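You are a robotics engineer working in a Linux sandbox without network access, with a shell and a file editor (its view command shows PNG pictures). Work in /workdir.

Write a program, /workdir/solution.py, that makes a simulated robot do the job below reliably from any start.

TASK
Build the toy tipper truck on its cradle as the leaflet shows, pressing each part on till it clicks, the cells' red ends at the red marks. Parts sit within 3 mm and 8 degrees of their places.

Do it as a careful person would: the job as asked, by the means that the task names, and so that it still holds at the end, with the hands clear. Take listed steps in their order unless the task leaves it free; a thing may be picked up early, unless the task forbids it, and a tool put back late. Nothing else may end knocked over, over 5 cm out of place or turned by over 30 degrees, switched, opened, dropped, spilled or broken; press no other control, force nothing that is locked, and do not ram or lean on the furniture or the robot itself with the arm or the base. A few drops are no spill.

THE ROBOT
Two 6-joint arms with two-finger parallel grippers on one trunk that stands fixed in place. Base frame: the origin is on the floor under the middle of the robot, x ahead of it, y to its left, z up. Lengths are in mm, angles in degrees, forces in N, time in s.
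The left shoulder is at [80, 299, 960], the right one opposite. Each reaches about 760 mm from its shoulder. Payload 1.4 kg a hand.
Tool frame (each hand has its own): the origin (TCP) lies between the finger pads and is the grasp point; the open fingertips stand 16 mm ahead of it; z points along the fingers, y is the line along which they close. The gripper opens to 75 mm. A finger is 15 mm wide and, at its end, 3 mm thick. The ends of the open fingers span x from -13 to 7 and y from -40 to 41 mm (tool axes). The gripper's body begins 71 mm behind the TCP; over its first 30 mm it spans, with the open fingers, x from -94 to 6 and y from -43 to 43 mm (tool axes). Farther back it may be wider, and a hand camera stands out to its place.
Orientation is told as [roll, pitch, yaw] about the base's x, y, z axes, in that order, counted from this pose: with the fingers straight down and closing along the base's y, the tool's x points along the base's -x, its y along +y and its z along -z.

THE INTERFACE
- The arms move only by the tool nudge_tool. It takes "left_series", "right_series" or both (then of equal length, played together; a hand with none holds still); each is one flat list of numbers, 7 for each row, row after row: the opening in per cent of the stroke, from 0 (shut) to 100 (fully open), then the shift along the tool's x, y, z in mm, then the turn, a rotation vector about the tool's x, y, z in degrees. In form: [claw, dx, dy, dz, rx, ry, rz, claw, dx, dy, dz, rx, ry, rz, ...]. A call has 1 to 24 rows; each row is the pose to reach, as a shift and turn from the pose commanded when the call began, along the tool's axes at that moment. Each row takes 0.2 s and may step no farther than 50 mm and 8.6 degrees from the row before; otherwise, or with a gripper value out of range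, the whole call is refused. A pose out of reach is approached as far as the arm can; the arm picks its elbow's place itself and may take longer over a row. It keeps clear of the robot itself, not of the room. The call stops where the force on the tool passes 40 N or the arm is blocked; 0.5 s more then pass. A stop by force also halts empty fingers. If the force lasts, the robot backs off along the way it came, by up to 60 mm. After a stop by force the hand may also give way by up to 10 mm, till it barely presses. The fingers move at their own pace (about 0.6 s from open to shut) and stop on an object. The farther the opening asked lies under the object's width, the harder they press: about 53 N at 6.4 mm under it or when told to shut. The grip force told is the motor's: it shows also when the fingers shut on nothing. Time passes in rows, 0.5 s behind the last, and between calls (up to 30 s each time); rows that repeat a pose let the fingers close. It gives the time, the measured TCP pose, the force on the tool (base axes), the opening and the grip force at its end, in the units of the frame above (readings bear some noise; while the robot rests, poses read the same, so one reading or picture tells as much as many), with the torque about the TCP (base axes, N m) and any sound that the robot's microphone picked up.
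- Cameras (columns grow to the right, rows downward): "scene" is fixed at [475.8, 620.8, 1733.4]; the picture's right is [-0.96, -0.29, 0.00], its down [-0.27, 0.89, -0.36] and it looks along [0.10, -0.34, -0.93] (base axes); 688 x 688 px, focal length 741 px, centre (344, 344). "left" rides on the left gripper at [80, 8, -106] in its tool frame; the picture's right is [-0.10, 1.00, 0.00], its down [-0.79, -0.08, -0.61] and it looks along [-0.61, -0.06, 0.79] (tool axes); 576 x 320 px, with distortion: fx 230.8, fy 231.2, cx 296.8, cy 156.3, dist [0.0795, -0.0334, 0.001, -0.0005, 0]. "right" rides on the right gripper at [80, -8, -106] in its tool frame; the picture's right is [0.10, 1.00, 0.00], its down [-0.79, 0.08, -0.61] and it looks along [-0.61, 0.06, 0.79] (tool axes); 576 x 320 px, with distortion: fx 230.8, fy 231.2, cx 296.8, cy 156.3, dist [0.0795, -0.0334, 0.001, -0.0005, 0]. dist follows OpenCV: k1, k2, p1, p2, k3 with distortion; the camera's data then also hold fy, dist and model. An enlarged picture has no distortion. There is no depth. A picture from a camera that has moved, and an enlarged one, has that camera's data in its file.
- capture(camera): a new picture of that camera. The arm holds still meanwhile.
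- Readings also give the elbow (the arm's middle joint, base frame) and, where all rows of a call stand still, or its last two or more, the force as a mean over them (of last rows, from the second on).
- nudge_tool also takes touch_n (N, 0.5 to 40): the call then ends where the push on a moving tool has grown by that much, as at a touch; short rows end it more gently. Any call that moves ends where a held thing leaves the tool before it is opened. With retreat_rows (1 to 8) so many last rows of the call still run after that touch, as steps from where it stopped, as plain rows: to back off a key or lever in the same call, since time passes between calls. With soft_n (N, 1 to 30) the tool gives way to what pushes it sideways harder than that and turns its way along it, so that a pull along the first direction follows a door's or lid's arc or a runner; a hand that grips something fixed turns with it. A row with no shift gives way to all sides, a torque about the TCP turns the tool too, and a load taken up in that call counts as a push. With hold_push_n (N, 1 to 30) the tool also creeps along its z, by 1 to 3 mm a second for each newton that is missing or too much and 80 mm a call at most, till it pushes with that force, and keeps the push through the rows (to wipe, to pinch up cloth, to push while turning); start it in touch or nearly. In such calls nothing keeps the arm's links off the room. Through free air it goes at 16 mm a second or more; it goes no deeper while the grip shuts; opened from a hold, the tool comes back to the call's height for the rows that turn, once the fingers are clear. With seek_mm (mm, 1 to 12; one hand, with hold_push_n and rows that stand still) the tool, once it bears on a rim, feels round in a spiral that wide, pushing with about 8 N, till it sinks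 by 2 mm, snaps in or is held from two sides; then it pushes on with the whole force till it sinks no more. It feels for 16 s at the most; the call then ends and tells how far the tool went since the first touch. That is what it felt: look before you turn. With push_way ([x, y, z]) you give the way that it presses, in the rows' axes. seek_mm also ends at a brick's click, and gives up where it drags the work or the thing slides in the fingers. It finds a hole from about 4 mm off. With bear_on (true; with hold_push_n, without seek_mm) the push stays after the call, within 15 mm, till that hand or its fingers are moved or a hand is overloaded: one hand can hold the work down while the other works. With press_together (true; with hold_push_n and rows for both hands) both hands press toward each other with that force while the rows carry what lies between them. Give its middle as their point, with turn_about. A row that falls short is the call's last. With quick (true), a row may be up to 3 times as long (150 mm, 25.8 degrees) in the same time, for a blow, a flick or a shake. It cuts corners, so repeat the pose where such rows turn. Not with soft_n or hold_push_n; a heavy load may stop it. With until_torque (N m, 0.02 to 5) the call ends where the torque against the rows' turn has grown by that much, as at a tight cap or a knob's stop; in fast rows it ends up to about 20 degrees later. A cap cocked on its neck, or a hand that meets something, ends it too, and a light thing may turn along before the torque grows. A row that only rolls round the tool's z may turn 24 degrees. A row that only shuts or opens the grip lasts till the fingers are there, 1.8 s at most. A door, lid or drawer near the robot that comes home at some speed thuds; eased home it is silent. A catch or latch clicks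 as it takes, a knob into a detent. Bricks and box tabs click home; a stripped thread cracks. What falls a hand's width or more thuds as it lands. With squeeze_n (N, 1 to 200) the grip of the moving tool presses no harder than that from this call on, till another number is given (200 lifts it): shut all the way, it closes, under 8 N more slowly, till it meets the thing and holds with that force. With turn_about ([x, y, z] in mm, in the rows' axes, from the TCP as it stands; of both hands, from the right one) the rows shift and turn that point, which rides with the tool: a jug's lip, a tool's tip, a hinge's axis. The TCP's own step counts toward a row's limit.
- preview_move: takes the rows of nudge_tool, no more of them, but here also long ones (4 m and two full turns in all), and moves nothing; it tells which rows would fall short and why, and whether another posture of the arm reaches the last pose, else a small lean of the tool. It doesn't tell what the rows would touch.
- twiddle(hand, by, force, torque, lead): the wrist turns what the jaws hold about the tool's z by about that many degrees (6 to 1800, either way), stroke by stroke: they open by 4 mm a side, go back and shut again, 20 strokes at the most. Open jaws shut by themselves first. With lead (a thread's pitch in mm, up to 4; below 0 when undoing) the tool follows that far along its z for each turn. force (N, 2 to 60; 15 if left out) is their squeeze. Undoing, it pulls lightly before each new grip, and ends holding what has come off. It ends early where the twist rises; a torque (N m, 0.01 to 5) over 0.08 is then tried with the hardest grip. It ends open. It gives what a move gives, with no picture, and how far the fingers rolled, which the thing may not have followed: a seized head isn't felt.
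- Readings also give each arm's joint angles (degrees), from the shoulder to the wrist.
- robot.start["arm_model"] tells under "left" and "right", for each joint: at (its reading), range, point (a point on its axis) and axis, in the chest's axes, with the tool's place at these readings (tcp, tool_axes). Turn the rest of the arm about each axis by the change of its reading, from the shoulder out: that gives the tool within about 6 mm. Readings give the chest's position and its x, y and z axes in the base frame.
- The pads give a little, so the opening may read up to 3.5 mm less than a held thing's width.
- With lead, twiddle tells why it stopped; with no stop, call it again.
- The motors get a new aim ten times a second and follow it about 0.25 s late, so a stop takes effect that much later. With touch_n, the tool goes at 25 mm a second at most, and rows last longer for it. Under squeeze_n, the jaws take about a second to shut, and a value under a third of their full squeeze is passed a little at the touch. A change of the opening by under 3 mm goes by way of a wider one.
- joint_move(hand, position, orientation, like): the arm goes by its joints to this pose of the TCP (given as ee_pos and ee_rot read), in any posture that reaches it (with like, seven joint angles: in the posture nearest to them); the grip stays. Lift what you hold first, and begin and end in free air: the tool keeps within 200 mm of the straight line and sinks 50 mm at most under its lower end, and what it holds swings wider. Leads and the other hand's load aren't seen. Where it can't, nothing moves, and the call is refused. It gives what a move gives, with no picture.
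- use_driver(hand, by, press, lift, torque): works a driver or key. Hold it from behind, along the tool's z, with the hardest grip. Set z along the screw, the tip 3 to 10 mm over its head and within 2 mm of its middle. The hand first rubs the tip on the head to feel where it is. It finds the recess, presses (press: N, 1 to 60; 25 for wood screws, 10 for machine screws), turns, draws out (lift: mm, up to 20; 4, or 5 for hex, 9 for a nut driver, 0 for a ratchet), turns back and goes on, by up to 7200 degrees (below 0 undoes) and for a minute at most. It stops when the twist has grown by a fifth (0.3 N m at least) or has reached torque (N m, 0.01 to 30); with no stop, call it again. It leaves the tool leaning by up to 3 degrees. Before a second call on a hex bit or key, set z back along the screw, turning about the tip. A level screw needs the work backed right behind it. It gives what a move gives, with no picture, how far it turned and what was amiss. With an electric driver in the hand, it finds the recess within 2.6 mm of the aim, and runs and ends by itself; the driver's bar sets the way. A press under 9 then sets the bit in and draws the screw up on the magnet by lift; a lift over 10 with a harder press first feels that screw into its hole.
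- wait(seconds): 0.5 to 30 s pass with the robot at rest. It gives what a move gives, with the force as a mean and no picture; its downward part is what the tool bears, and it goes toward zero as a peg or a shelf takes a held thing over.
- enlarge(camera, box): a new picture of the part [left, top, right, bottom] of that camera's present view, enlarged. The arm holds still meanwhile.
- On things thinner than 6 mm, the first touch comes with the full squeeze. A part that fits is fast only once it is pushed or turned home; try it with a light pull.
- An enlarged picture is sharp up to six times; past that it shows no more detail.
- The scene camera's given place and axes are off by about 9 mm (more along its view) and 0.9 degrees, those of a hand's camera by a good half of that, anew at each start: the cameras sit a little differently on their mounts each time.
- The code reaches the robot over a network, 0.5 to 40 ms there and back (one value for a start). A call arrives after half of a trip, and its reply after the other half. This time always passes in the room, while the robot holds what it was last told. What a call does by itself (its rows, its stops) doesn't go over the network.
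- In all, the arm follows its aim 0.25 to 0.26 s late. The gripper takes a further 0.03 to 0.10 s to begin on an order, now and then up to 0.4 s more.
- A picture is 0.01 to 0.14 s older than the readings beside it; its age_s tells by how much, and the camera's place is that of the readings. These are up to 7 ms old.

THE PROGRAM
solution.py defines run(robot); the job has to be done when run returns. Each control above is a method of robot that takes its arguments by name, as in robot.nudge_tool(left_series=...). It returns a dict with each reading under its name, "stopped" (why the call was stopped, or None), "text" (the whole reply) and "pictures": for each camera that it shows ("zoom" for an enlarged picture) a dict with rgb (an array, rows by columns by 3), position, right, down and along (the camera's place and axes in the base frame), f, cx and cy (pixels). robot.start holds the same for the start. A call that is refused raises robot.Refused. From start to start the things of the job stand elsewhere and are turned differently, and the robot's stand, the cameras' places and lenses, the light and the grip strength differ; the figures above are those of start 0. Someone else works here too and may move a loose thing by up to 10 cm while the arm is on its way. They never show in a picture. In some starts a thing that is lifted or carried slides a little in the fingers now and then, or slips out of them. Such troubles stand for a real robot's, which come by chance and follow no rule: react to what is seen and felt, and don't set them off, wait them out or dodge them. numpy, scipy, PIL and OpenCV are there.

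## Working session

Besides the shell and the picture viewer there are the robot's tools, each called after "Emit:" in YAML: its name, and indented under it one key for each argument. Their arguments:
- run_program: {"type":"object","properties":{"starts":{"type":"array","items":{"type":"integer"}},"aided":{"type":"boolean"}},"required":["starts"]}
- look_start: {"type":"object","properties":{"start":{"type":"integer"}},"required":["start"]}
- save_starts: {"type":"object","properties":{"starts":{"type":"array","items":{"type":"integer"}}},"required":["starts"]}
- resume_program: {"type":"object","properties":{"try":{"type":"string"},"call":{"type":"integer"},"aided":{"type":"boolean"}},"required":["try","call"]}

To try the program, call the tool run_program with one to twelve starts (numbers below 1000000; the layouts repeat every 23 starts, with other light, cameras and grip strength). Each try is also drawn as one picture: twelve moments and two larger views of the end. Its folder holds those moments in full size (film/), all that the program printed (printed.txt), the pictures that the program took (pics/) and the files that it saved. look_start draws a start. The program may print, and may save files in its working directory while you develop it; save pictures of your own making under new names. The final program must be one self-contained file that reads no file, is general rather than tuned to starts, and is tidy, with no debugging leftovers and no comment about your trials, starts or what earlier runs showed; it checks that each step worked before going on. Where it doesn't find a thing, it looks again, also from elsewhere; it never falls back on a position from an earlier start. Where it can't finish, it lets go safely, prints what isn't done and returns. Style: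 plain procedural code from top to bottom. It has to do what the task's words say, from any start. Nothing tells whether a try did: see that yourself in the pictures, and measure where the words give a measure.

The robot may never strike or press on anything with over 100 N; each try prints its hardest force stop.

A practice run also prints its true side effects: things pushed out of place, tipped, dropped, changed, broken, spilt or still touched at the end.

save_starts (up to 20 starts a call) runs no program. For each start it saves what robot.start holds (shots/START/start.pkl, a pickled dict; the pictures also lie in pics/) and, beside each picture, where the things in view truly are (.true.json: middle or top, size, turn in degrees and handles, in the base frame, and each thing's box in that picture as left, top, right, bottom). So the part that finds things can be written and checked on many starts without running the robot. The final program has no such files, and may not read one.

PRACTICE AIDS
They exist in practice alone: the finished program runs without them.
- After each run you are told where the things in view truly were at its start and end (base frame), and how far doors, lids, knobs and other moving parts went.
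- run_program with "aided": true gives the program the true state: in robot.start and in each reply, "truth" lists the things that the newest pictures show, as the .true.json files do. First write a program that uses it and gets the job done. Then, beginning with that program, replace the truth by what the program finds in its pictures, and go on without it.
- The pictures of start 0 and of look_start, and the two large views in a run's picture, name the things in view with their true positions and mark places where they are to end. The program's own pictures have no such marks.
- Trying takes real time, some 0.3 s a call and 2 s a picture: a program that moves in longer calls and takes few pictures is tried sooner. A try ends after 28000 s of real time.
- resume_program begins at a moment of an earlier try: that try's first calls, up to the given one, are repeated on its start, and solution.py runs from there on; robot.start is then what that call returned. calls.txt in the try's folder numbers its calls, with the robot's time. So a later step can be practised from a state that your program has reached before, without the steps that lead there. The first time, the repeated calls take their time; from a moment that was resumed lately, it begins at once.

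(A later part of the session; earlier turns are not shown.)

```bash
cd /workdir; cat > lg.sh <<'E'
#!/bin/bash
# lg.sh RUN [from pattern] [lines]
grep -v -E "^  o[0-9]+ |^ press\[" /workdir/runs/$1/printed.txt | sed -n "/${2:-.}/,\$p" | head -${3:-60} | sed 's/  */ /g' | cut -c1-170
E
chmod +x lg.sh; ./lg.sh 020_start0 . 75; grep -E "CK|miss|click|TRUE" runs/020_start2/printed.txt | head -40 | sed 's/  */ /g' | cut -c1-150
```

```text
eye True [ 73.4 12.4 -99.4]
== CK cal call 22 clock 35.2 real 58
 choose_grip[25] chassis at [ -25.8 -100.6 0. ] h 0: N [50. -0. 8.] az 180 tilt 22 final True 
 pick[41] True width 52.9 in hand [-1.1 0. 0.4 0.2 -0.1 0.4] 42s
 offer[81] 40 calls miss [ 0.2 -0.1 3.5 0.2 0.1 -0.1] q [ 19.8 64.8 40.6 65.7 110.5 64.3] 144s
 press_home[84] clicked False read [-1.4 2.8 11.3] 152s
 how_far_out[85] 0.6 
 sits[91] True [ 0.6 -0.1 -0.1 -0. 0. -0. ] 
 sits[94] True [ 0.7 -0. 0.2 0. 0.1 -0. ] 8s
 TRUE chassis [-1.1 -0.8 40. 0. ] 0 [('chassis', '[0. 0. 0. 0.]', 0)]
== CK chassis0 call 95 clock 142.0 real 285
 choose_grip[95] axle at [ 70.6 -181.2 0. ] h 84: N [-6. 0. 8.5] az -0 tilt 28 final True 
 pick[107] True width 28.8 in hand [ 1.2 -0. 0.4 -0. 0.6 -0.1] 27s
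 offer[121] 14 calls miss [ 0.8 0.1 0.2 -0.2 -0.7 -0.2] q [ 20.7 62.3 42.8 66.3 109.9 65. ] 54s
 press_home[127] clicked False read [ 1.1 -0.1 23.1] 69s
 how_far_out[128] 0.4 
 sits[134] True [0.4 0.1 1.9 0.5 2.9 0.2] 9s
 [142] heard: snap
 poke[145] clicked True 22s
 sits[148] True [ 0.1 -0.9 1.1 -0.4 -0. 1.1] 9s
 TRUE chassis [-1.1 -0.8 40. -1. ] 0 [('axle', '[ 60.3 0.3 3. -179. ]', 0)]
== CK axle0 call 149 clock 220.5 real 438
 choose_grip[149] gearbox at [ -45.1 -182.9 0. ] h 95: N [-6. 0. 12.5] az -0 tilt 16 final False 
 pick[160] True width 25.2 in hand [-0.4 -0. -0.2 0.2 0.2 0.1] 21s
 set_down[170] [ 70.2 -182.6 0. ] h 24 23s
 choose_grip[170] gearbox at [ 70.2 -182.6 0. ] h 24: N [-1. 0. 12.5] az 180 tilt 40 final True 
 pick[199] True width 25.0 in hand [-1.4 -0. -1.6 0.7 1. 0.1] 65s
gearbox: the truck doesn't show as it should
 offer[233] 8 calls miss [-0.2 -0.5 -2.2 -0. 0. -0.1] q [ 15.9 67. 40.5 47.9 130. 53.8] 39s
 [235] heard: snap
 press_home[235] clicked True read [-0.2 -3.7 1.1] 50s
 sits[241] True [ 0.3 -0.1 -0.1 -0.5 -0.1 2.1] 8s
 TRUE chassis [-1.1 -0.9 40. 1. ] 0 [('gearbox', '[-61.7 0.9 3.4 -0. ]', 0)]
== CK gearbox0 call 242 clock 372.8 real 731
 choose_grip[242] cell at [ 171.7 -162.1 12.5] h 0: N [ 5. -0. -3.5] az 180 tilt 24 final True 
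 pick[255] True width 13.2 in hand [ 0.6 -0.1 -0.7 -0. 0.3 -0.2] 24s
 offer[263] 8 calls miss [-0.9 0.2 -0.3 0.1 0.4 -0. ] q [ 18.4 59.7 50.2 55.5 119.3 61.1] 41s
 [268] heard: snap
 press_home[268] clicked True read [-1.1 0.4 3.9] 54s
 sits[274] False [ 2.3 -0.5 2.5 -0.3 -0.2 1. ] 9s
 TRUE chassis [-0.4 -0.1 40. 0. ] 0 [('cell', '[ 10.1 -11.3 16. 1. ]', 6)]
== CK cell0 call 275 clock 421.6 real 826
 choose_grip[275] cell at [ 171. -123.2 12.5] h 0: N [ 5. -0. -3.5] az 180 tilt -8 final True 
 pick[288] True width 12.5 in hand [-0.2 -0.2 -2.6 -0. 1.2 0.1] 26s
 offer[302] 14 calls miss [ 0.4 -0.7 -1.6 -0.5 0.2 -0.2] q [ 22.1 67.8 37.4 69.7 103.2 -112.5] 60s
 [310] heard: snap
 press_home[310] clicked True read [ 1.3 -1. 8.9] 79s
 sits[316] False [-1. -0.1 2.3 -0. 2.1 0.1] 
 TRUE chassis [-0.4 -0.1 40. 0. ] 0 [('cell', '[ 10.1 -11.3 16. 0. ]', 7), ('cell', '[ 10.8 10.6 16. 180. ]', 38)]
== CK cell1 call 317 clock 484.6 real 945
 choose_grip[317] cover at [-169.8 -171.3 0. ] h 2: N [ 6. -0. 9.] az 180 tilt 30 final True 
 pick[328] True width 52.9 in hand [-0.6 -0.1 0.8 -0.5 0.5 0. ] 28s
 offer[345] 17 calls miss [-0.4 0.3 2.7 0.2 0.1 -0.1] q [ 19.1 62.1 44.7 59.2 117.2 60.8] 67s
 [347] heard: snap
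 press_home[347] clicked True read [-0.8 1.7 7.3] 77s
 sits[353] True [ 0. -0.1 0.1 -0.3 -0.1 -0.2] 8s
 TRUE chassis [-0.4 -0.1 40. 0. ] 0 [('cover', '[10.1 0. 7.1 0. ]', 0)]
== CK cover0 call 354 clock 545.2 real 1067
 choose_grip[354] wheel at [187.2 -41.8 27.5] h 0: N [-0. -4. -5.] az 90 tilt 32 final True 
 pick[358] False width 59.9 11s
 choose_grip[358] wheel at [189.9 -42.8 28. ] h 180: N [-0. 4. -5.] az -90 tilt 12 final False 
 pick[368] True width 42.6 in hand [-1.2 0.2 0. 0. 0.3 0.1] 25s
 set_down[386] [188.9 -42.9 28. ] h 0 90s
 choose_grip[386] wheel at [188.9 -42.9 28. ] h 0: N [-0. -4. -5.] az 90 tilt 32 final True 
wheel: the wheel isn't where it was
 refound wheel [226.1 -59.6 28. 0. 0. 133. ]
 choose_grip[398] wheel at [226.1 -59.6 28. ] h 133: N [-0. 4. -5.] az -90 tilt 12 final False 
 pick[409] True width 42.7 in hand [-0. 0.1 -1.3 0.1 0.2 0. ] 28s
 set_down[429] [188.9 -42.9 28. ] h 0 92s
 choose_grip[429] wheel at [188.9 -42.9 28. ] h 0: N [-0. -4. -5.] az 90 tilt 32 final True 
wheel: the wheel isn't where it was
 refound wheel [226.9 -58.8 28. 0. 0. -45. ]
 choose_grip[441] wheel at [226.9 -58.8 28. ] h -45: N [-0. -4. -5.] az 90 tilt 32 final True 
 pick[446] False width 59.8 15s
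 choose_grip[446] wheel at [229.3 -60.6 28.2] h 134: N [-0. 4. -5.] az -90 tilt 12 final False 
== CK cal call 22 clock 35.7 real 57
 offer[55] 20 calls miss [ 0.6 0.3 -3. -0.2 -0.1 -0.2] q [ 19. 61.7 45.4 62.4 108.4 61.9] 80s
 press_home[58] clicked False read [0.5 0.5 5.8] 90s
 TRUE chassis [-0.4 -1.6 40. 0. ] 0 [('chassis', '[0. 0. 0. 0.]', 0)]
== CK chassis0 call 69 clock 102.5 real 207
 offer[123] 17 calls miss [-0.8 -0.4 -1.9 0. -0.1 -0. ] q [ 22.8 56.8 55.6 55.9 115.4 64.3] 78s
 press_home[129] clicked False read [ 3.3 -1.8 25.7] 96s
 offer[137] 6 calls miss [-0.6 -0.5 -1.9 0.2 -0.1 0. ] q [ 22.6 57.4 54.4 57. 114.8 64.2] 25s
 press_home[143] clicked False read [ 2.9 -0.5 26.7] 38s
 offer[155] 10 calls miss [-0.8 -0.2 -2. 0.2 0.2 -0.1] q [ 22.4 57.5 54.1 57.2 114.3 64. ] 34s
 press_home[161] clicked False read [ 3.1 -0.8 24.6] 49s
 offer[177] 14 calls miss [-0.1 0.4 -1.7 0.2 -0.1 0.2] q [ 22.2 57.8 53.6 57.6 113.8 63.9] 50s
 press_home[183] clicked False read [ 4. -1.5 26.5] 66s
 offer[192] 7 calls miss [-0.2 -0.1 -3.1 -0.1 0. 0.1] q [ 22. 57.8 53.2 58. 113. 63.7] 28s
 press_home[198] clicked False read [ 3.9 -2.6 26.4] 44s
 offer[209] 9 calls miss [-0.1 -0.2 -1.8 -0.2 -0.2 0. ] q [ 22.1 58. 53.1 57.9 112.8 63.8] 33s
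 press_home[215] clicked False read [ 3.5 -2.1 26. ] 47s
 offer[267] 18 calls miss [ 0.2 -0. 2. 0.1 0.1 0.2] q [ 20.2 61.2 46.1 63.7 107.1 62.6] 70s
 press_home[273] clicked False read [ 0.6 -0.6 21.9] 83s
 poke[290] clicked True 18s
 TRUE chassis [-1.1 -0.8 40. 0. ] 0 [('axle', '[61. 0. 3. 0.]', 0)]
== CK axle0 call 294 clock 450.0 real 902
 offer[338] 11 calls miss [ 0.6 -0.3 4. 0. 1.1 0.2] q [ 12.2 76.6 18. 64.3 117. 49.5] 56s
 press_home[340] clicked True read [ 2.3 -1.5 2.8] 67s
 TRUE chassis [-0.4 -1.6 40. 0. ] 0 [('gearbox', '[-61.7 0.2 3.4 -1. ]', 0)]
== CK gearbox0 call 347 clock 536.2 real 1061
 offer[378] 20 calls miss [-0.7 0.5 2.3 0.3 0.3 -0.1] q [ 17.8 58. 54.3 52. 117.2 58.3] 84s
 press_home[383] clicked True read [-1.3 -2.1 4.1] 97s
 TRUE chassis [-0.4 -0.1 40. 0. ] 0 [('cell', '[ 10.8 -10.6 17. 0. ]', 3)]
== CK cell0 call 390 clock 600.8 real 1199
 offer[420] 16 calls miss [ 0.8 0.1 -3.7 -0.3 0.8 -0.3] q [ 21.8 66.5 40. 67.6 101.4 -114. ] 71s
 press_home[428] clicked True read [-0.9 2.5 10.3] 92s
 TRUE chassis [-0.4 -1.6 40. 0. ] 0 [('cell', '[10.1 -9.9 17. 0. ]', 3), ('cell', '[ 10.8 10.6 16. -179. ]', 13)]
== CK cell1 call 435 clock 667.5 real 1336
 offer[471] 24 calls miss [-0. 0.5 -1.6 -0.2 -0.1 -0.1] q [ 18.1 61.5 44.5 59.6 114.6 58.9] 89s
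 press_home[474] clicked True read [0.1 2.5 6. ] 101s
 TRUE chassis [-0.4 -1.6 40. 0. ] 0 [('cover', '[10.8 0.7 7.1 0. ]', 0)]
== CK cover0 call 481 clock 740.9 real 1485
 TRUE chassis [-0.4 -1.6 40. 0. ] 0 []
== CK wheel0 call 1023 clock 1848.0 real 3448
```

```bash
cd /workdir && sed -n '/CK chassis0/,/how_far_out/p' runs/020_start2/printed.txt | sed 's/  */ /g' | cut -c1-150; grep how_far runs/020_start2/printed.txt | head -20 | tr '\n' ' '; grep -B4 "doesn't show" runs/020_start0/printed.txt | sed 's/  */ /g';  grep -B4 "sits\[274" runs/020_start0/printed.txt | sed 's/  */ /g'; sed -n '/pick\[41/,/offer\[81/p' runs/020_start0/printed.txt | sed 's/  */ /g'
```

```text
== CK chassis0 call 69 clock 102.5 real 207
 choose_grip[69] axle at [ 78.3 -166.3 0. ] h 87: N [-6. 0. 8.5] az -0 tilt 28 final True 
 o024 locate share 0.56 n 275 d [ 3.2 -1.7 0.3 0. -0. 0.9] 1.2s
 o025 locate share 0.53 n 295 d [ 0.8 0.6 -0. 0.1 0. 0. ] 1.1s
 o026 locate share 0.53 n 270 d [-1.5 -1. -0.2 -0. 0. -0.3] 1.0s
 o027 locate share 0.53 n 270 d [ 0.4 0.3 -0.1 -0. -0. 0.1] 1.2s
 o028 locate share 0.64 n 302 d [-0.4 -0.4 0.7 -0.3 0. -0.2] 1.0s
 pick[106] True width 28.8 in hand [-3.4 0.4 -2.1 0.1 0.3 0.1] 81s
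 o029 locate_hand share 0.42 n 935 d [ 1.6 0.6 -0.5 -0.1 -0.1 -0.2] 0.9s
 o030 locate_truck share 0.42 n 730 d [-0. 0. -0. -0. 0. 0.] 0.6s
 o031 locate share 0.45 n 234 d [ 0.7 -0. 0.4 0.1 -0.9 -0.1] 0.8s
 o032 locate_hand share 0.53 n 1362 d [ 0. 0.1 0.1 -0. -0. -0. ] 0.9s
 o033 locate_truck share 0.51 n 1182 d [-0. -0. 0. -0. 0. 0.] 0.5s
 o034 locate share 0.51 n 240 d [ 2. 0.7 1. 0.2 -0.2 -0.1] 0.9s
 o035 locate_hand share 0.48 n 1437 d [-0.7 -0.6 -0.8 -0.1 0.1 0.1] 0.8s
 o036 locate_truck share 0.48 n 1255 d [-0. -0. 0. -0. 0. 0.] 0.7s
 o037 locate share 0.54 n 270 d [ 0.2 -0. 0.1 -0. -0. 0. ] 1.0s
 o038 locate_hand share 0.51 n 1532 d [-1.7 -0.7 0.3 -0. 0.1 0.1] 1.0s
 o039 locate_truck share 0.51 n 1305 d [ 0. 0. 0. 0. -0. -0.] 0.7s
 o040 locate share 0.52 n 263 d [ 0. -0. 0. -0. 0.1 0.2] 1.1s
 o041 locate_hand share 0.50 n 1572 d [-0.6 0.2 -0. 0.1 -0. 0. ] 1.0s
 o042 locate_truck share 0.49 n 1350 d [ 0. 0. -0. 0. -0. -0.] 0.7s
 offer[123] 17 calls miss [-0.8 -0.4 -1.9 0. -0.1 -0. ] q [ 22.8 56.8 55.6 55.9 115.4 64.3] 78s
 press[125] F [ 0. 0. -3.3] off [ 1.4 0.4 14.5 0.7 0.9 -0.5] read [ 3.6 -3.2 8.8] 
 press[126] F [ 0. 0. -6.6] off [ 1.8 0.4 13.9 0.5 0.8 -0.6] read [ 2.5 -3.1 12.5] 
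 press[127] F [ 0. 0. -11.] off [ 2.2 0.5 12.8 0.5 0.7 -0.6] read [ 3.3 -1.4 16.1] 
 press[128] F [ 0. 0. -15.4] off [ 2.5 0.2 11.8 -0. 0.5 -0.7] read [ 3.8 -2.1 20.3] 
 press[129] F [ 0. 0. -20.9] off [ 3.5 -1.3 8.9 -0.6 0.6 -0.8] read [ 3.3 -1.8 25.7] 
 press_home[129] clicked False read [ 3.3 -1.8 25.7] 96s
 o043 how_far_out share 0.45 n 1100 d [ 2.4 -2.9 -7.1 -0.8 -0.8 0. ] 2.0s
  o019 how_far_out share 0.54 n 181 d [-0.8 -0.6 -1.3 -0.3 -1.   0. ] 1.0s  how_far_out[59] 0.6    o043 how_far_out share 0.45 n 1100 d [ 2.4 -2.9 -7.1 -0.8 -0.8  0. ] 2.0s  how_far_out[130] 16.4    o052 how_far_out share 0.44 n 1143 d [ 2.4 -2.9 -7.1 -0.9 -0.7 -0.1] 1.5s  how_far_out[144] 16.4    o064 how_far_out share 0.46 n 1099 d [ 2.4 -3.  -7.  -0.8 -0.8  0. ] 1.5s  how_far_out[162] 16.4    o076 how_far_out share 0.45 n 1119 d [ 2.2 -3.  -6.8 -0.9 -0.7 -0. ] 1.9s  how_far_out[184] 16.3    o085 how_far_out share 0.45 n 1115 d [ 2.1 -2.8 -6.7 -0.8 -0.7  0. ] 1.7s  how_far_out[199] 16.2    o094 how_far_out share 0.44 n 1092 d [ 0.9 -3.8 -6.8 -0.9 -0.8  0.2] 1.5s  how_far_out[216] 16.0    o111 how_far_out share 0.45 n 1164 d [ 2.  -2.4 -4.6 -0.5 -0.4 -0. ] 1.4s  how_far_out[274] 1.2   o061 locate_truck share 0.44 n 807 d [ 0.1 0.1 -0. 0. -0. 0.5] 0.4s
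 o062 locate share 0.38 n 337 d [ 0.4 0.3 0.1 -0.7 -4.6 0.5] 1.1s
 o063 locate share 0.43 n 321 d [-4.9 -0.2 -2.4 -0.5 -7.8 0.4] 1.0s
 o064 locate_hand share 0.15 n 986 d [-1.5 -1.7 -0.2 -0.1 -0. 0.2] 0.8s
gearbox: the truck doesn't show as it should
 press_home[268] clicked True read [-1.1 0.4 3.9] 54s
 o093 locate_hand share 0.32 n 1522 d [ 1.5 1.2 0.1 -0. 0. -0.5] 0.9s
 o094 locate_truck share 0.33 n 1360 d [-0. -0.2 -0. -0. 0. -0.3] 0.6s
 o095 locate share 0.69 n 93 d [ 2.3 -0.5 2.5 -0.3 -0.2 1. ] 0.8s
 sits[274] False [ 2.3 -0.5 2.5 -0.3 -0.2 1. ] 9s
 pick[41] True width 52.9 in hand [-1.1 0. 0.4 0.2 -0.1 0.4] 42s
 o009 locate_hand share 0.45 n 191 d [ 0.7 0.5 0.7 -0. 0. -0.1] 0.8s
 o010 locate share 0.44 n 1131 d [ 0.1 -0.1 0.1 -0.1 -0.1 0.1] 1.5s
 o011 locate_hand share 0.43 n 162 d [ 0.3 0.1 0.6 -0. 0. -0.1] 0.4s
 o012 locate share 0.44 n 1120 d [-0.1 0. -0.2 0.1 -0. -0. ] 1.1s
 o013 locate_hand share 0.47 n 175 d [-2.2 -0.8 0.9 0. 0. 0.1] 0.3s
 o014 locate share 0.44 n 1147 d [-0. 0. 0. 0. 0. -0.] 1.0s
 o015 locate_hand share 0.48 n 174 d [ 2.3 0.7 -0.6 -0.1 -0.1 -0.3] 0.3s
 o016 locate share 0.44 n 1128 d [ 0.1 -0. 0.1 -0.1 -0.1 0.1] 1.0s
 o017 locate_hand share 0.47 n 179 d [-1.3 -0.7 0.2 -0. 0. 0.1] 0.3s
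 o018 locate share 0.43 n 1099 d [-0. -0.1 -0. 0.1 -0.1 -0.1] 1.0s
 o019 locate_hand share 0.42 n 176 d [ 0.5 0.1 -0.4 -0. -0.1 -0.1] 0.4s
 offer[81] 40 calls miss [ 0.2 -0.1 3.5 0.2 0.1 -0.1] q [ 19.8 64.8 40.6 65.7 110.5 64.3] 144s
```

```bash
cd /workdir && ls && wc -l src/*.py dev/*.py && cat src/0_head.py src/1_shapes.py src/2_parts.py
```

```text
build.py
dev
lg.sh
m.sh
mont.py
pics
runs
shots
solution.py
src
start0
v
    70 src/0_head.py
    99 src/1_shapes.py
   131 src/2_parts.py
   232 src/3_see.py
   175 src/4_arm.py
   103 src/5_look.py
   176 src/6_plan.py
   217 src/8_job.py
     8 dev/b1.py
    12 dev/b2.py
    28 dev/b3.py
    57 dev/ba.py
    27 dev/base0.py
    38 dev/cal0.py
    21 dev/d1.py
    36 dev/dd.py
    59 dev/e1.py
   331 dev/e1x.py
    59 dev/e2.py
    49 dev/e3.py
   272 dev/geo.py
     7 dev/h0.py
    15 dev/h1.py
    24 dev/h2.py
    54 dev/h3.py
    18 dev/h4.py
    25 dev/h5.py
    14 dev/h6.py
    30 dev/j0.py
    64 dev/j1.py
     9 dev/j2.py
    77 dev/j3.py
    37 dev/kin0.py
    79 dev/models.py
    10 dev/o1.py
     9 dev/o2.py
    17 dev/o3.py
    64 dev/pm.py
     4 dev/r.py
    12 dev/r1.py
     8 dev/sh.py
    22 dev/t1.py
    58 dev/wrap.py
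    30 dev/x1.py
    26 dev/x2.py
    29 dev/x3.py
  2942 total
"""Builds the toy tipper truck on its cradle with the left arm.

Lengths are in mm and angles in degrees. Places are told in the cradle's frame: the origin lies on the
table under the cradle's middle, x points to the truck's front, y to the leaflet and z up.
"""
from types import SimpleNamespace

import cv2
import numpy as np
from scipy.spatial import ConvexHull, cKDTree
from scipy.spatial.transform import Rotation

# ---------------------------------------------------------------- poses (4 x 4 matrices)


def shift(x=0.0, y=0.0, z=0.0):
    pose = np.eye(4)
    pose[:3, 3] = x, y, z
    return pose


def turn(x=0.0, y=0.0, z=0.0):
    pose = np.eye(4)
    pose[:3, :3] = Rotation.from_euler("xyz", [x, y, z], degrees=True).as_matrix()
    return pose


def from_axes(origin, *axes):
    pose = shift(*origin)
    pose[:3, :3] = Rotation.from_matrix(np.transpose(axes)).as_matrix()
    return pose


def from_six(six):
    """Pose from a shift and a rotation vector."""
    pose = shift(*six[:3])
    pose[:3, :3] = cv2.Rodrigues(np.radians(np.array(six[3:], float)))[0]
    return pose


def to_six(pose):
    return np.concatenate([pose[..., :3, 3], Rotation.from_matrix(pose[..., :3, :3]).as_rotvec(degrees=True)], -1)


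def inv(pose):
    return np.linalg.inv(pose)


def apply(pose, points):
    places = pose[:3, 3] if pose.ndim == 2 else pose[:, None, :3, 3]
    return np.asarray(points, float) @ np.swapaxes(pose[..., :3, :3], -1, -2) + places


def gap(goal, pose):
    """The shift and the turn that take a pose to a goal, along the axes that both are told in."""
    return np.concatenate([(goal - pose)[..., :3, 3], to_six(goal @ inv(pose))[..., 3:]], -1)


def heading(pose):
    return np.degrees(np.arctan2(pose[1, 0], pose[0, 0]))


def wrap(angle, period=360):
    return (angle + period / 2) % period - period / 2


def length(vector):
    return np.linalg.norm(vector, axis=-1)


# ---------------------------------------------------------------- shapes: lists of convex solids


def box(x0, x1, y0, y1, z0, z1, bevel=0.0):
    cuts = bevel * (1 - np.eye(3)) if bevel else np.zeros((1, 3))
    return np.array([(x, y, z) for a, b, c in cuts for x in (x0 + a, x1 - a)
                     for y in (y0 + b, y1 - b) for z in (z0 + c, z1 - c)], float)


def prism(axis, a0, a1, outline):
    """An outline in the two other coordinates, drawn out along an axis."""
    return np.array([np.insert(np.array(p, float), axis, a) for a in (a0, a1) for p in outline])


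def round_bar(axis, centre, *rings):
    """A solid of revolution; each ring is (place along the axis, radius)."""
    angles = np.arange(20) * np.pi / 10
    circle = np.c_[np.cos(angles), np.sin(angles)] * 1.008
    return np.vstack([np.insert(centre + r * circle, axis, a, 1) for a, r in rings])


def mirrored(*solids, by=(1, -1, 1)):
    return list(solids) + [s * by for s in solids]


def shape(solids):
    """Edges with the normals of their two faces, and the bounding planes of each solid."""
    ends, normals, planes, first = [], [], [], 0
    for points in solids:
        hull = ConvexHull(points)
        for face, neighbours in enumerate(hull.neighbors):
            for corner, other in enumerate(neighbours):
                pair = hull.equations[[face, other], :3]
                if face < other and pair[0] @ pair[1] < 0.9999:
                    ends.append(np.delete(hull.simplices[face], corner) + first)
                    normals.append(pair)
        planes.append(np.unique(hull.equations.round(4), axis=0))
        first += len(points)
    return SimpleNamespace(solids=solids, corners=np.vstack(solids), ends=np.array(ends),
                           normals=np.array(normals), planes=planes)


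def skin(solids, spacing):
    """Points about that far apart on the surfaces of solids."""
    points = []
    for solid in solids:
        for corners in solid[ConvexHull(solid).simplices]:
            steps = int(1.5 * length(corners - np.roll(corners, 1, 0)).max() / spacing) + 1
            a, b = np.triu_indices(steps + 1)
            points.append(np.c_[a, b - a, steps - b] @ corners / steps)
    points = np.vstack(list(solids) + points)
    return points[np.unique((points // spacing).astype(int), axis=0, return_index=True)[1]]


def distance(points, form, most):
    """How far points lie outside a shape (below 0: inside), told up to a greatest distance."""
    result = np.full(points.shape[:-1], float(most))
    near = ((points > form.corners.min(0) - most) & (points < form.corners.max(0) + most)).all(-1)
    points, least = points[near], result[near]
    for solid, planes in zip(form.solids, form.planes):
        outside = length(np.maximum(solid.min(0) - points, points - solid.max(0)).clip(0))
        some = np.flatnonzero(outside <= least.clip(0))
        apart = (points[some] @ planes[:, :3].T + planes[:, 3]).max(1)
        least[some] = np.minimum(least[some], np.where(apart > 0, np.maximum(apart, outside[some]), apart))
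    result[near] = least
    return result


def edge_points(form, eye, spacing):
    """Points on the creases and outlines that face the eye, and the directions of their edges."""
    a, b = form.corners[form.ends.T]
    front = np.einsum("eki,ei->ek", form.normals, eye - a) > 0
    crease = np.einsum("ei,ei->e", form.normals[:, 0], form.normals[:, 1]) < 0.9
    shown = np.flatnonzero((front[:, 0] != front[:, 1]) | (crease & front[:, 0]))
    span = length(np.cross(b - a, eye - a)) / length(eye - (a + b) / 2) ** 2
    count = np.minimum(span[shown] / spacing + shown * 0.618 % 1, 200).astype(int)
    edges = np.repeat(shown, count)
    order = np.arange(len(edges)) - np.repeat(np.cumsum(count) - count, count)
    along = (b - a)[edges]
    return a[edges] + along * ((order + 0.5) / np.repeat(count, count))[:, None], along / length(along)[:, None]


def hidden(points, eye, form):
    """Which points a shape hides from the eye, all in the shape's frame."""
    result = np.zeros(len(points), bool)
    rays = eye - points
    for solid, planes in zip(form.solids, form.planes):
        middle = solid.mean(0)
        near = length(np.cross(rays, middle - points)) < length(solid - middle).max() * length(rays)
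        near = np.flatnonzero(near & ~result)
        depth = points[near] @ planes[:, :3].T + planes[:, 3] + 0.08
        rate = rays[near] @ planes[:, :3].T
        cross = -depth / np.where(abs(rate) < 1e-9, 1e-9, rate)
        enter = np.where(rate <= -1e-9, cross, 0).max(1, initial=0)
        leave = np.where(rate > -1e-9, cross, 1).min(1, initial=1)
        result[near] = enter < leave
    return result


# ---------------------------------------------------------------- the things of the job


def cradle_solids():
    end_lip = prism(1, -20, 20, [(90.6, 40), (90.6, 43.6), (92.5, 45.8), (97.4, 45.8), (97.4, 40)])
    side_lip = prism(0, -30.1, 30.1, [(28.1, 39.2), (28.1, 44.2), (29.6, 46.9), (33.2, 46.9), (33.2, 39.2)])
    block = box(-97.4, 97.4, -26, 26, -2, 40, 1)
    block[:, 2] = block[:, 2].clip(0)
    return ([block] + mirrored(end_lip, box(97.4, 119, -11.9, 11.9, 0, 2.8), by=(-1, 1, 1))
            + mirrored(side_lip, box(-30.1, 30.1, 25, 33.2, 0, 39.2)))


def bay_solids():
    """One half of the battery bay: an end wall with its red mark and contacts, a plus sign and ribs."""
    ribs = [prism(0, 15, 21.1, [(10.6 + s * 4.3, 3), (10.6 + s * 4.3, 9.8), (10.6 + s * 9.4, 15), (10.6 + s * 9.4, 3)])
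            for s in (1, -1)]
    return [box(26, 29, -19.7, 19.7, 3, 20.8), box(25.9, 29.1, -17.6, -3.6, 20.8, 21.4),
            box(6, 13, -11.3, -9.9, 8.9, 9.1), box(8.8, 10.2, -14.1, -7.1, 8.9, 9.1)
            ] + mirrored(box(25.7, 26, 6.5, 14.7, 11.8, 20.1), *ribs)


def chassis_solids():
    def wall(x0, x1, notch0, notch1):
        return prism(1, 24, 27, [(x0, 3), (x0, 18 - 4 * notch0), (x0 + 2.5 * notch0, 18),
                                 (x1 - 2.5 * notch1, 18), (x1, 18 - 4 * notch1), (x1, 3)])

    def post(x, y, top):
        return [round_bar(2, (x, y), (3, 3.65), (top, 3.65)),
                round_bar(2, (x, y), (top, 2.2), (top + 4.8, 2.2), (top + 6, 1))]

    def guide(x0, x1, y):
        return prism(0, x0, x1, [(y, 3), (y, 8), (y + 2, 11), (y + 2.5, 11), (y + 2.5, 3)])

    solids = [box(-90, 90, -26.8, 26.8, 0, 3), box(90, 96.1, -29, 29, 7, 16, 1)]
    solids += mirrored(box(87, 90, -24, 24, 3, 18), by=(-1, 1, 1))
    solids += mirrored(wall(-90, -64, 0, 1), wall(-60, -44, 1, 0), wall(42, 58, 0, 1), wall(62, 90, 1, 0),
                       box(-44, 42, 24, 27, 3, 11.8), box(-64, -60, 24, 27, 3, 8.2), box(58, 62, 24, 27, 3, 8.2),
                       guide(52, 57, 15.5), guide(63, 68, 15.5), guide(-74.3, -67, 13.7), guide(-57.2, -52, 13.7),
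                       box(-11, 31.8, 6.9, 14.3, 3, 8.9), *post(-23, 19, 28))
    solids += post(-82, 0, 28) + post(46, 0, 18) + post(80, 0, 18)
    return solids + [solid + [10.5, 0, 0] for solid in mirrored(*bay_solids(), by=(-1, -1, 1))]


def axle_solids():
    return [box(-7.9, 7.9, -15, 15, 0, 14, 1.2), round_bar(1, (0, 7), (-38.6, 1.45), (38.6, 1.45))]


def gearbox_solids():
    motor = round_bar(0, (0, 13.5), (10, 9.2), (35, 9.2))
    motor[:, 2] = motor[:, 2].clip(6.6, 20.4)
    return [box(-13, 10, -13, 13, 0, 23.2, 1.2), box(10, 24.2, -10.8, 10.8, 0, 2.8), motor,
            round_bar(1, (0, 7), (-13.3, 4.1), (13.3, 4.1)), round_bar(1, (0, 7), (-38.6, 1.45), (38.6, 1.45))]


def cell_solids():
    return [round_bar(0, (0, 0), (x0, r), (x1, r)) for x0, x1, r in ((-25, 12, 6.96), (12, 23.4, 6.96), (23.4, 25, 2.45))]


def cover_solids():
    tongue = prism(0, -25, 25, [(21.2, 17.4), (21.2, 0), (21.7, 0), (23.5, 3), (23.5, 17.4)])
    return [box(-29, 29, -27, 27, 17.4, 19.7)] + mirrored(box(-29, 29, 23.5, 27, 4.8, 17.4), tongue)


def wheel_solids():
    """The hole is in the face toward +y; the other face shows a rim and a hub."""
    return [round_bar(1, (0, 0), (-y0, r), (y1, r))
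            for y0, y1, r in ((7.87, 7.87, 21.8), (7.97, 7.97, 12.92), (8.1, 0, 11), (8.2, 0, 4.3), (0, 8.1, 2.7))]


def cab_solids():
    body = prism(1, -26, 26, [(-24, 6.1), (-24, 49.9), (15.2, 49.9), (23, 25.8), (23, 6.1)])
    window = prism(1, 26, 26.2, [(-17, 29.1), (-17, 44.9), (12, 44.9), (17, 29.1)])
    windscreen = prism(1, -22, 22, [(22, 28.8), (16.5, 45.8), (16.7, 45.8), (22.2, 28.8)])
    peg = round_bar(2, (-5, 0), (49.9, 2.4), (54.8, 2.4), (55.8, 1.4))
    return [body, peg, windscreen, box(23, 23.3, -11, 11, 9.8, 21.8)] + mirrored(window, box(-24, 23, 23.5, 26, 0, 6.1))


def bed_solids():
    side = prism(1, 25.9, 29, [(-61, 9.4), (-61, 26), (43, 41.8), (61, 41.8), (61, 9.4)])
    return [box(-61, 61, -29, 29, 6.6, 9.4), box(58.1, 61, -25.9, 25.9, 9.4, 41.8),
            box(-61, -58.1, -25.9, 25.9, 9.4, 26)] + mirrored(side)


def beacon_solids():
    return [round_bar(2, (0, 0), (0, 8), (11.8, 8), (15.8, 6.5))]


def finger_solids(width):
    tip = [(6.5, -0.1, 16), (6.5, 2.9, 16), (-6.5, -0.1, 14.5), (-6.5, 2.4, 14.5)]
    knee = [(6.9, 0.8, -11.3), (6.9, 7.45, -11.3), (-29.1, 0.8, -11.3), (-29.1, 3.8, -11.3)]
    root = [(7, 3.15, -49.2), (7, 23.25, -49.2), (-62.3, 3.15, -49.2), (-62.3, 6.2, -49.2)]
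    return mirrored(*(np.array(ring) + [0, width / 2, 0] for ring in (tip + knee, knee + root)))


def carriage_solids(width):
    return mirrored(box(-65, 7.5, width / 2 + 2, width / 2 + 27, -70, -49))


def kind(solids, spots, rest=0.0, period=360):
    """spots: coloured points seen from above, the first one over the origin. rest: the origin's height
    as the thing lies ready. period: the turn about z after which it looks the same."""
    form = shape(solids)
    return SimpleNamespace(form=form, skin=skin(solids, 5), spots=spots, rest=rest, period=period,
                           low=form.corners.min(0), high=form.corners.max(0))


def patch(colour, xs, ys, z):
    return [(colour, (x, y, z)) for x in xs for y in ys]


KINDS = dict(
    cradle=kind(cradle_solids(), patch("cream", (0, -85, 85), (0, -18, 18), 40), period=180),
    chassis=kind(chassis_solids(), patch("black", (0, -78, -45, 70), (0, -16, 16), 10)
                 + patch("light", (93,), (-22, -8, 8, 22), 16)),
    axle=kind(axle_solids(), patch("light", (0, -4, 4), (0, -10, 10), 14), period=180),
    gearbox=kind(gearbox_solids(), patch("black", (0, -7), (0, -7, 7), 23) + patch("light", (16, 22), (-2, 2), 20)),
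    cell=kind(cell_solids(), patch("green", (0, -10, -18), (0,), 4) + patch("red", (17, 20), (0,), 4), rest=12.5),
    cover=kind(cover_solids(), patch("white", (0, -23, 23), (0, -21, 21), 20), period=180),
    wheel=kind(wheel_solids(), patch("black", (0,), (0, -3, 3), 21) + patch("black", (-14, 14), (-3, 3), 16),
               rest=27.5),
    cab=kind(cab_solids(), patch("yellow", (0, -18, 10), (0, -20, 20), 50) + patch("black", (18,), (-12, 0, 12), 40)),
    bed=kind(bed_solids(), patch("red", (0, -50, 50), (0, -20, 20), 22)),
    beacon=kind(beacon_solids(), patch("orange", (0, -4, 4), (0, -4, 4), 12), period=1),
    holder=kind([box(-48, 48, -32, 32, 0, 5.5)], []),
)

# Ranges of hue, saturation and value.
COLOURS = dict(cream=(25, 95, 0.1, 0.6, 0.4, 1), yellow=(32, 62, 0.55, 1, 0.3, 1), orange=(8, 38, 0.5, 1, 0.35, 1),
               red=(-25, 14, 0.4, 1, 0.2, 1), green=(95, 175, 0.25, 1, 0.12, 1), white=(-60, 300, 0, 0.25, 0.55, 1),
               light=(-60, 300, 0, 0.35, 0.3, 1), black=(-60, 300, 0, 0.5, 0, 0.3))
```

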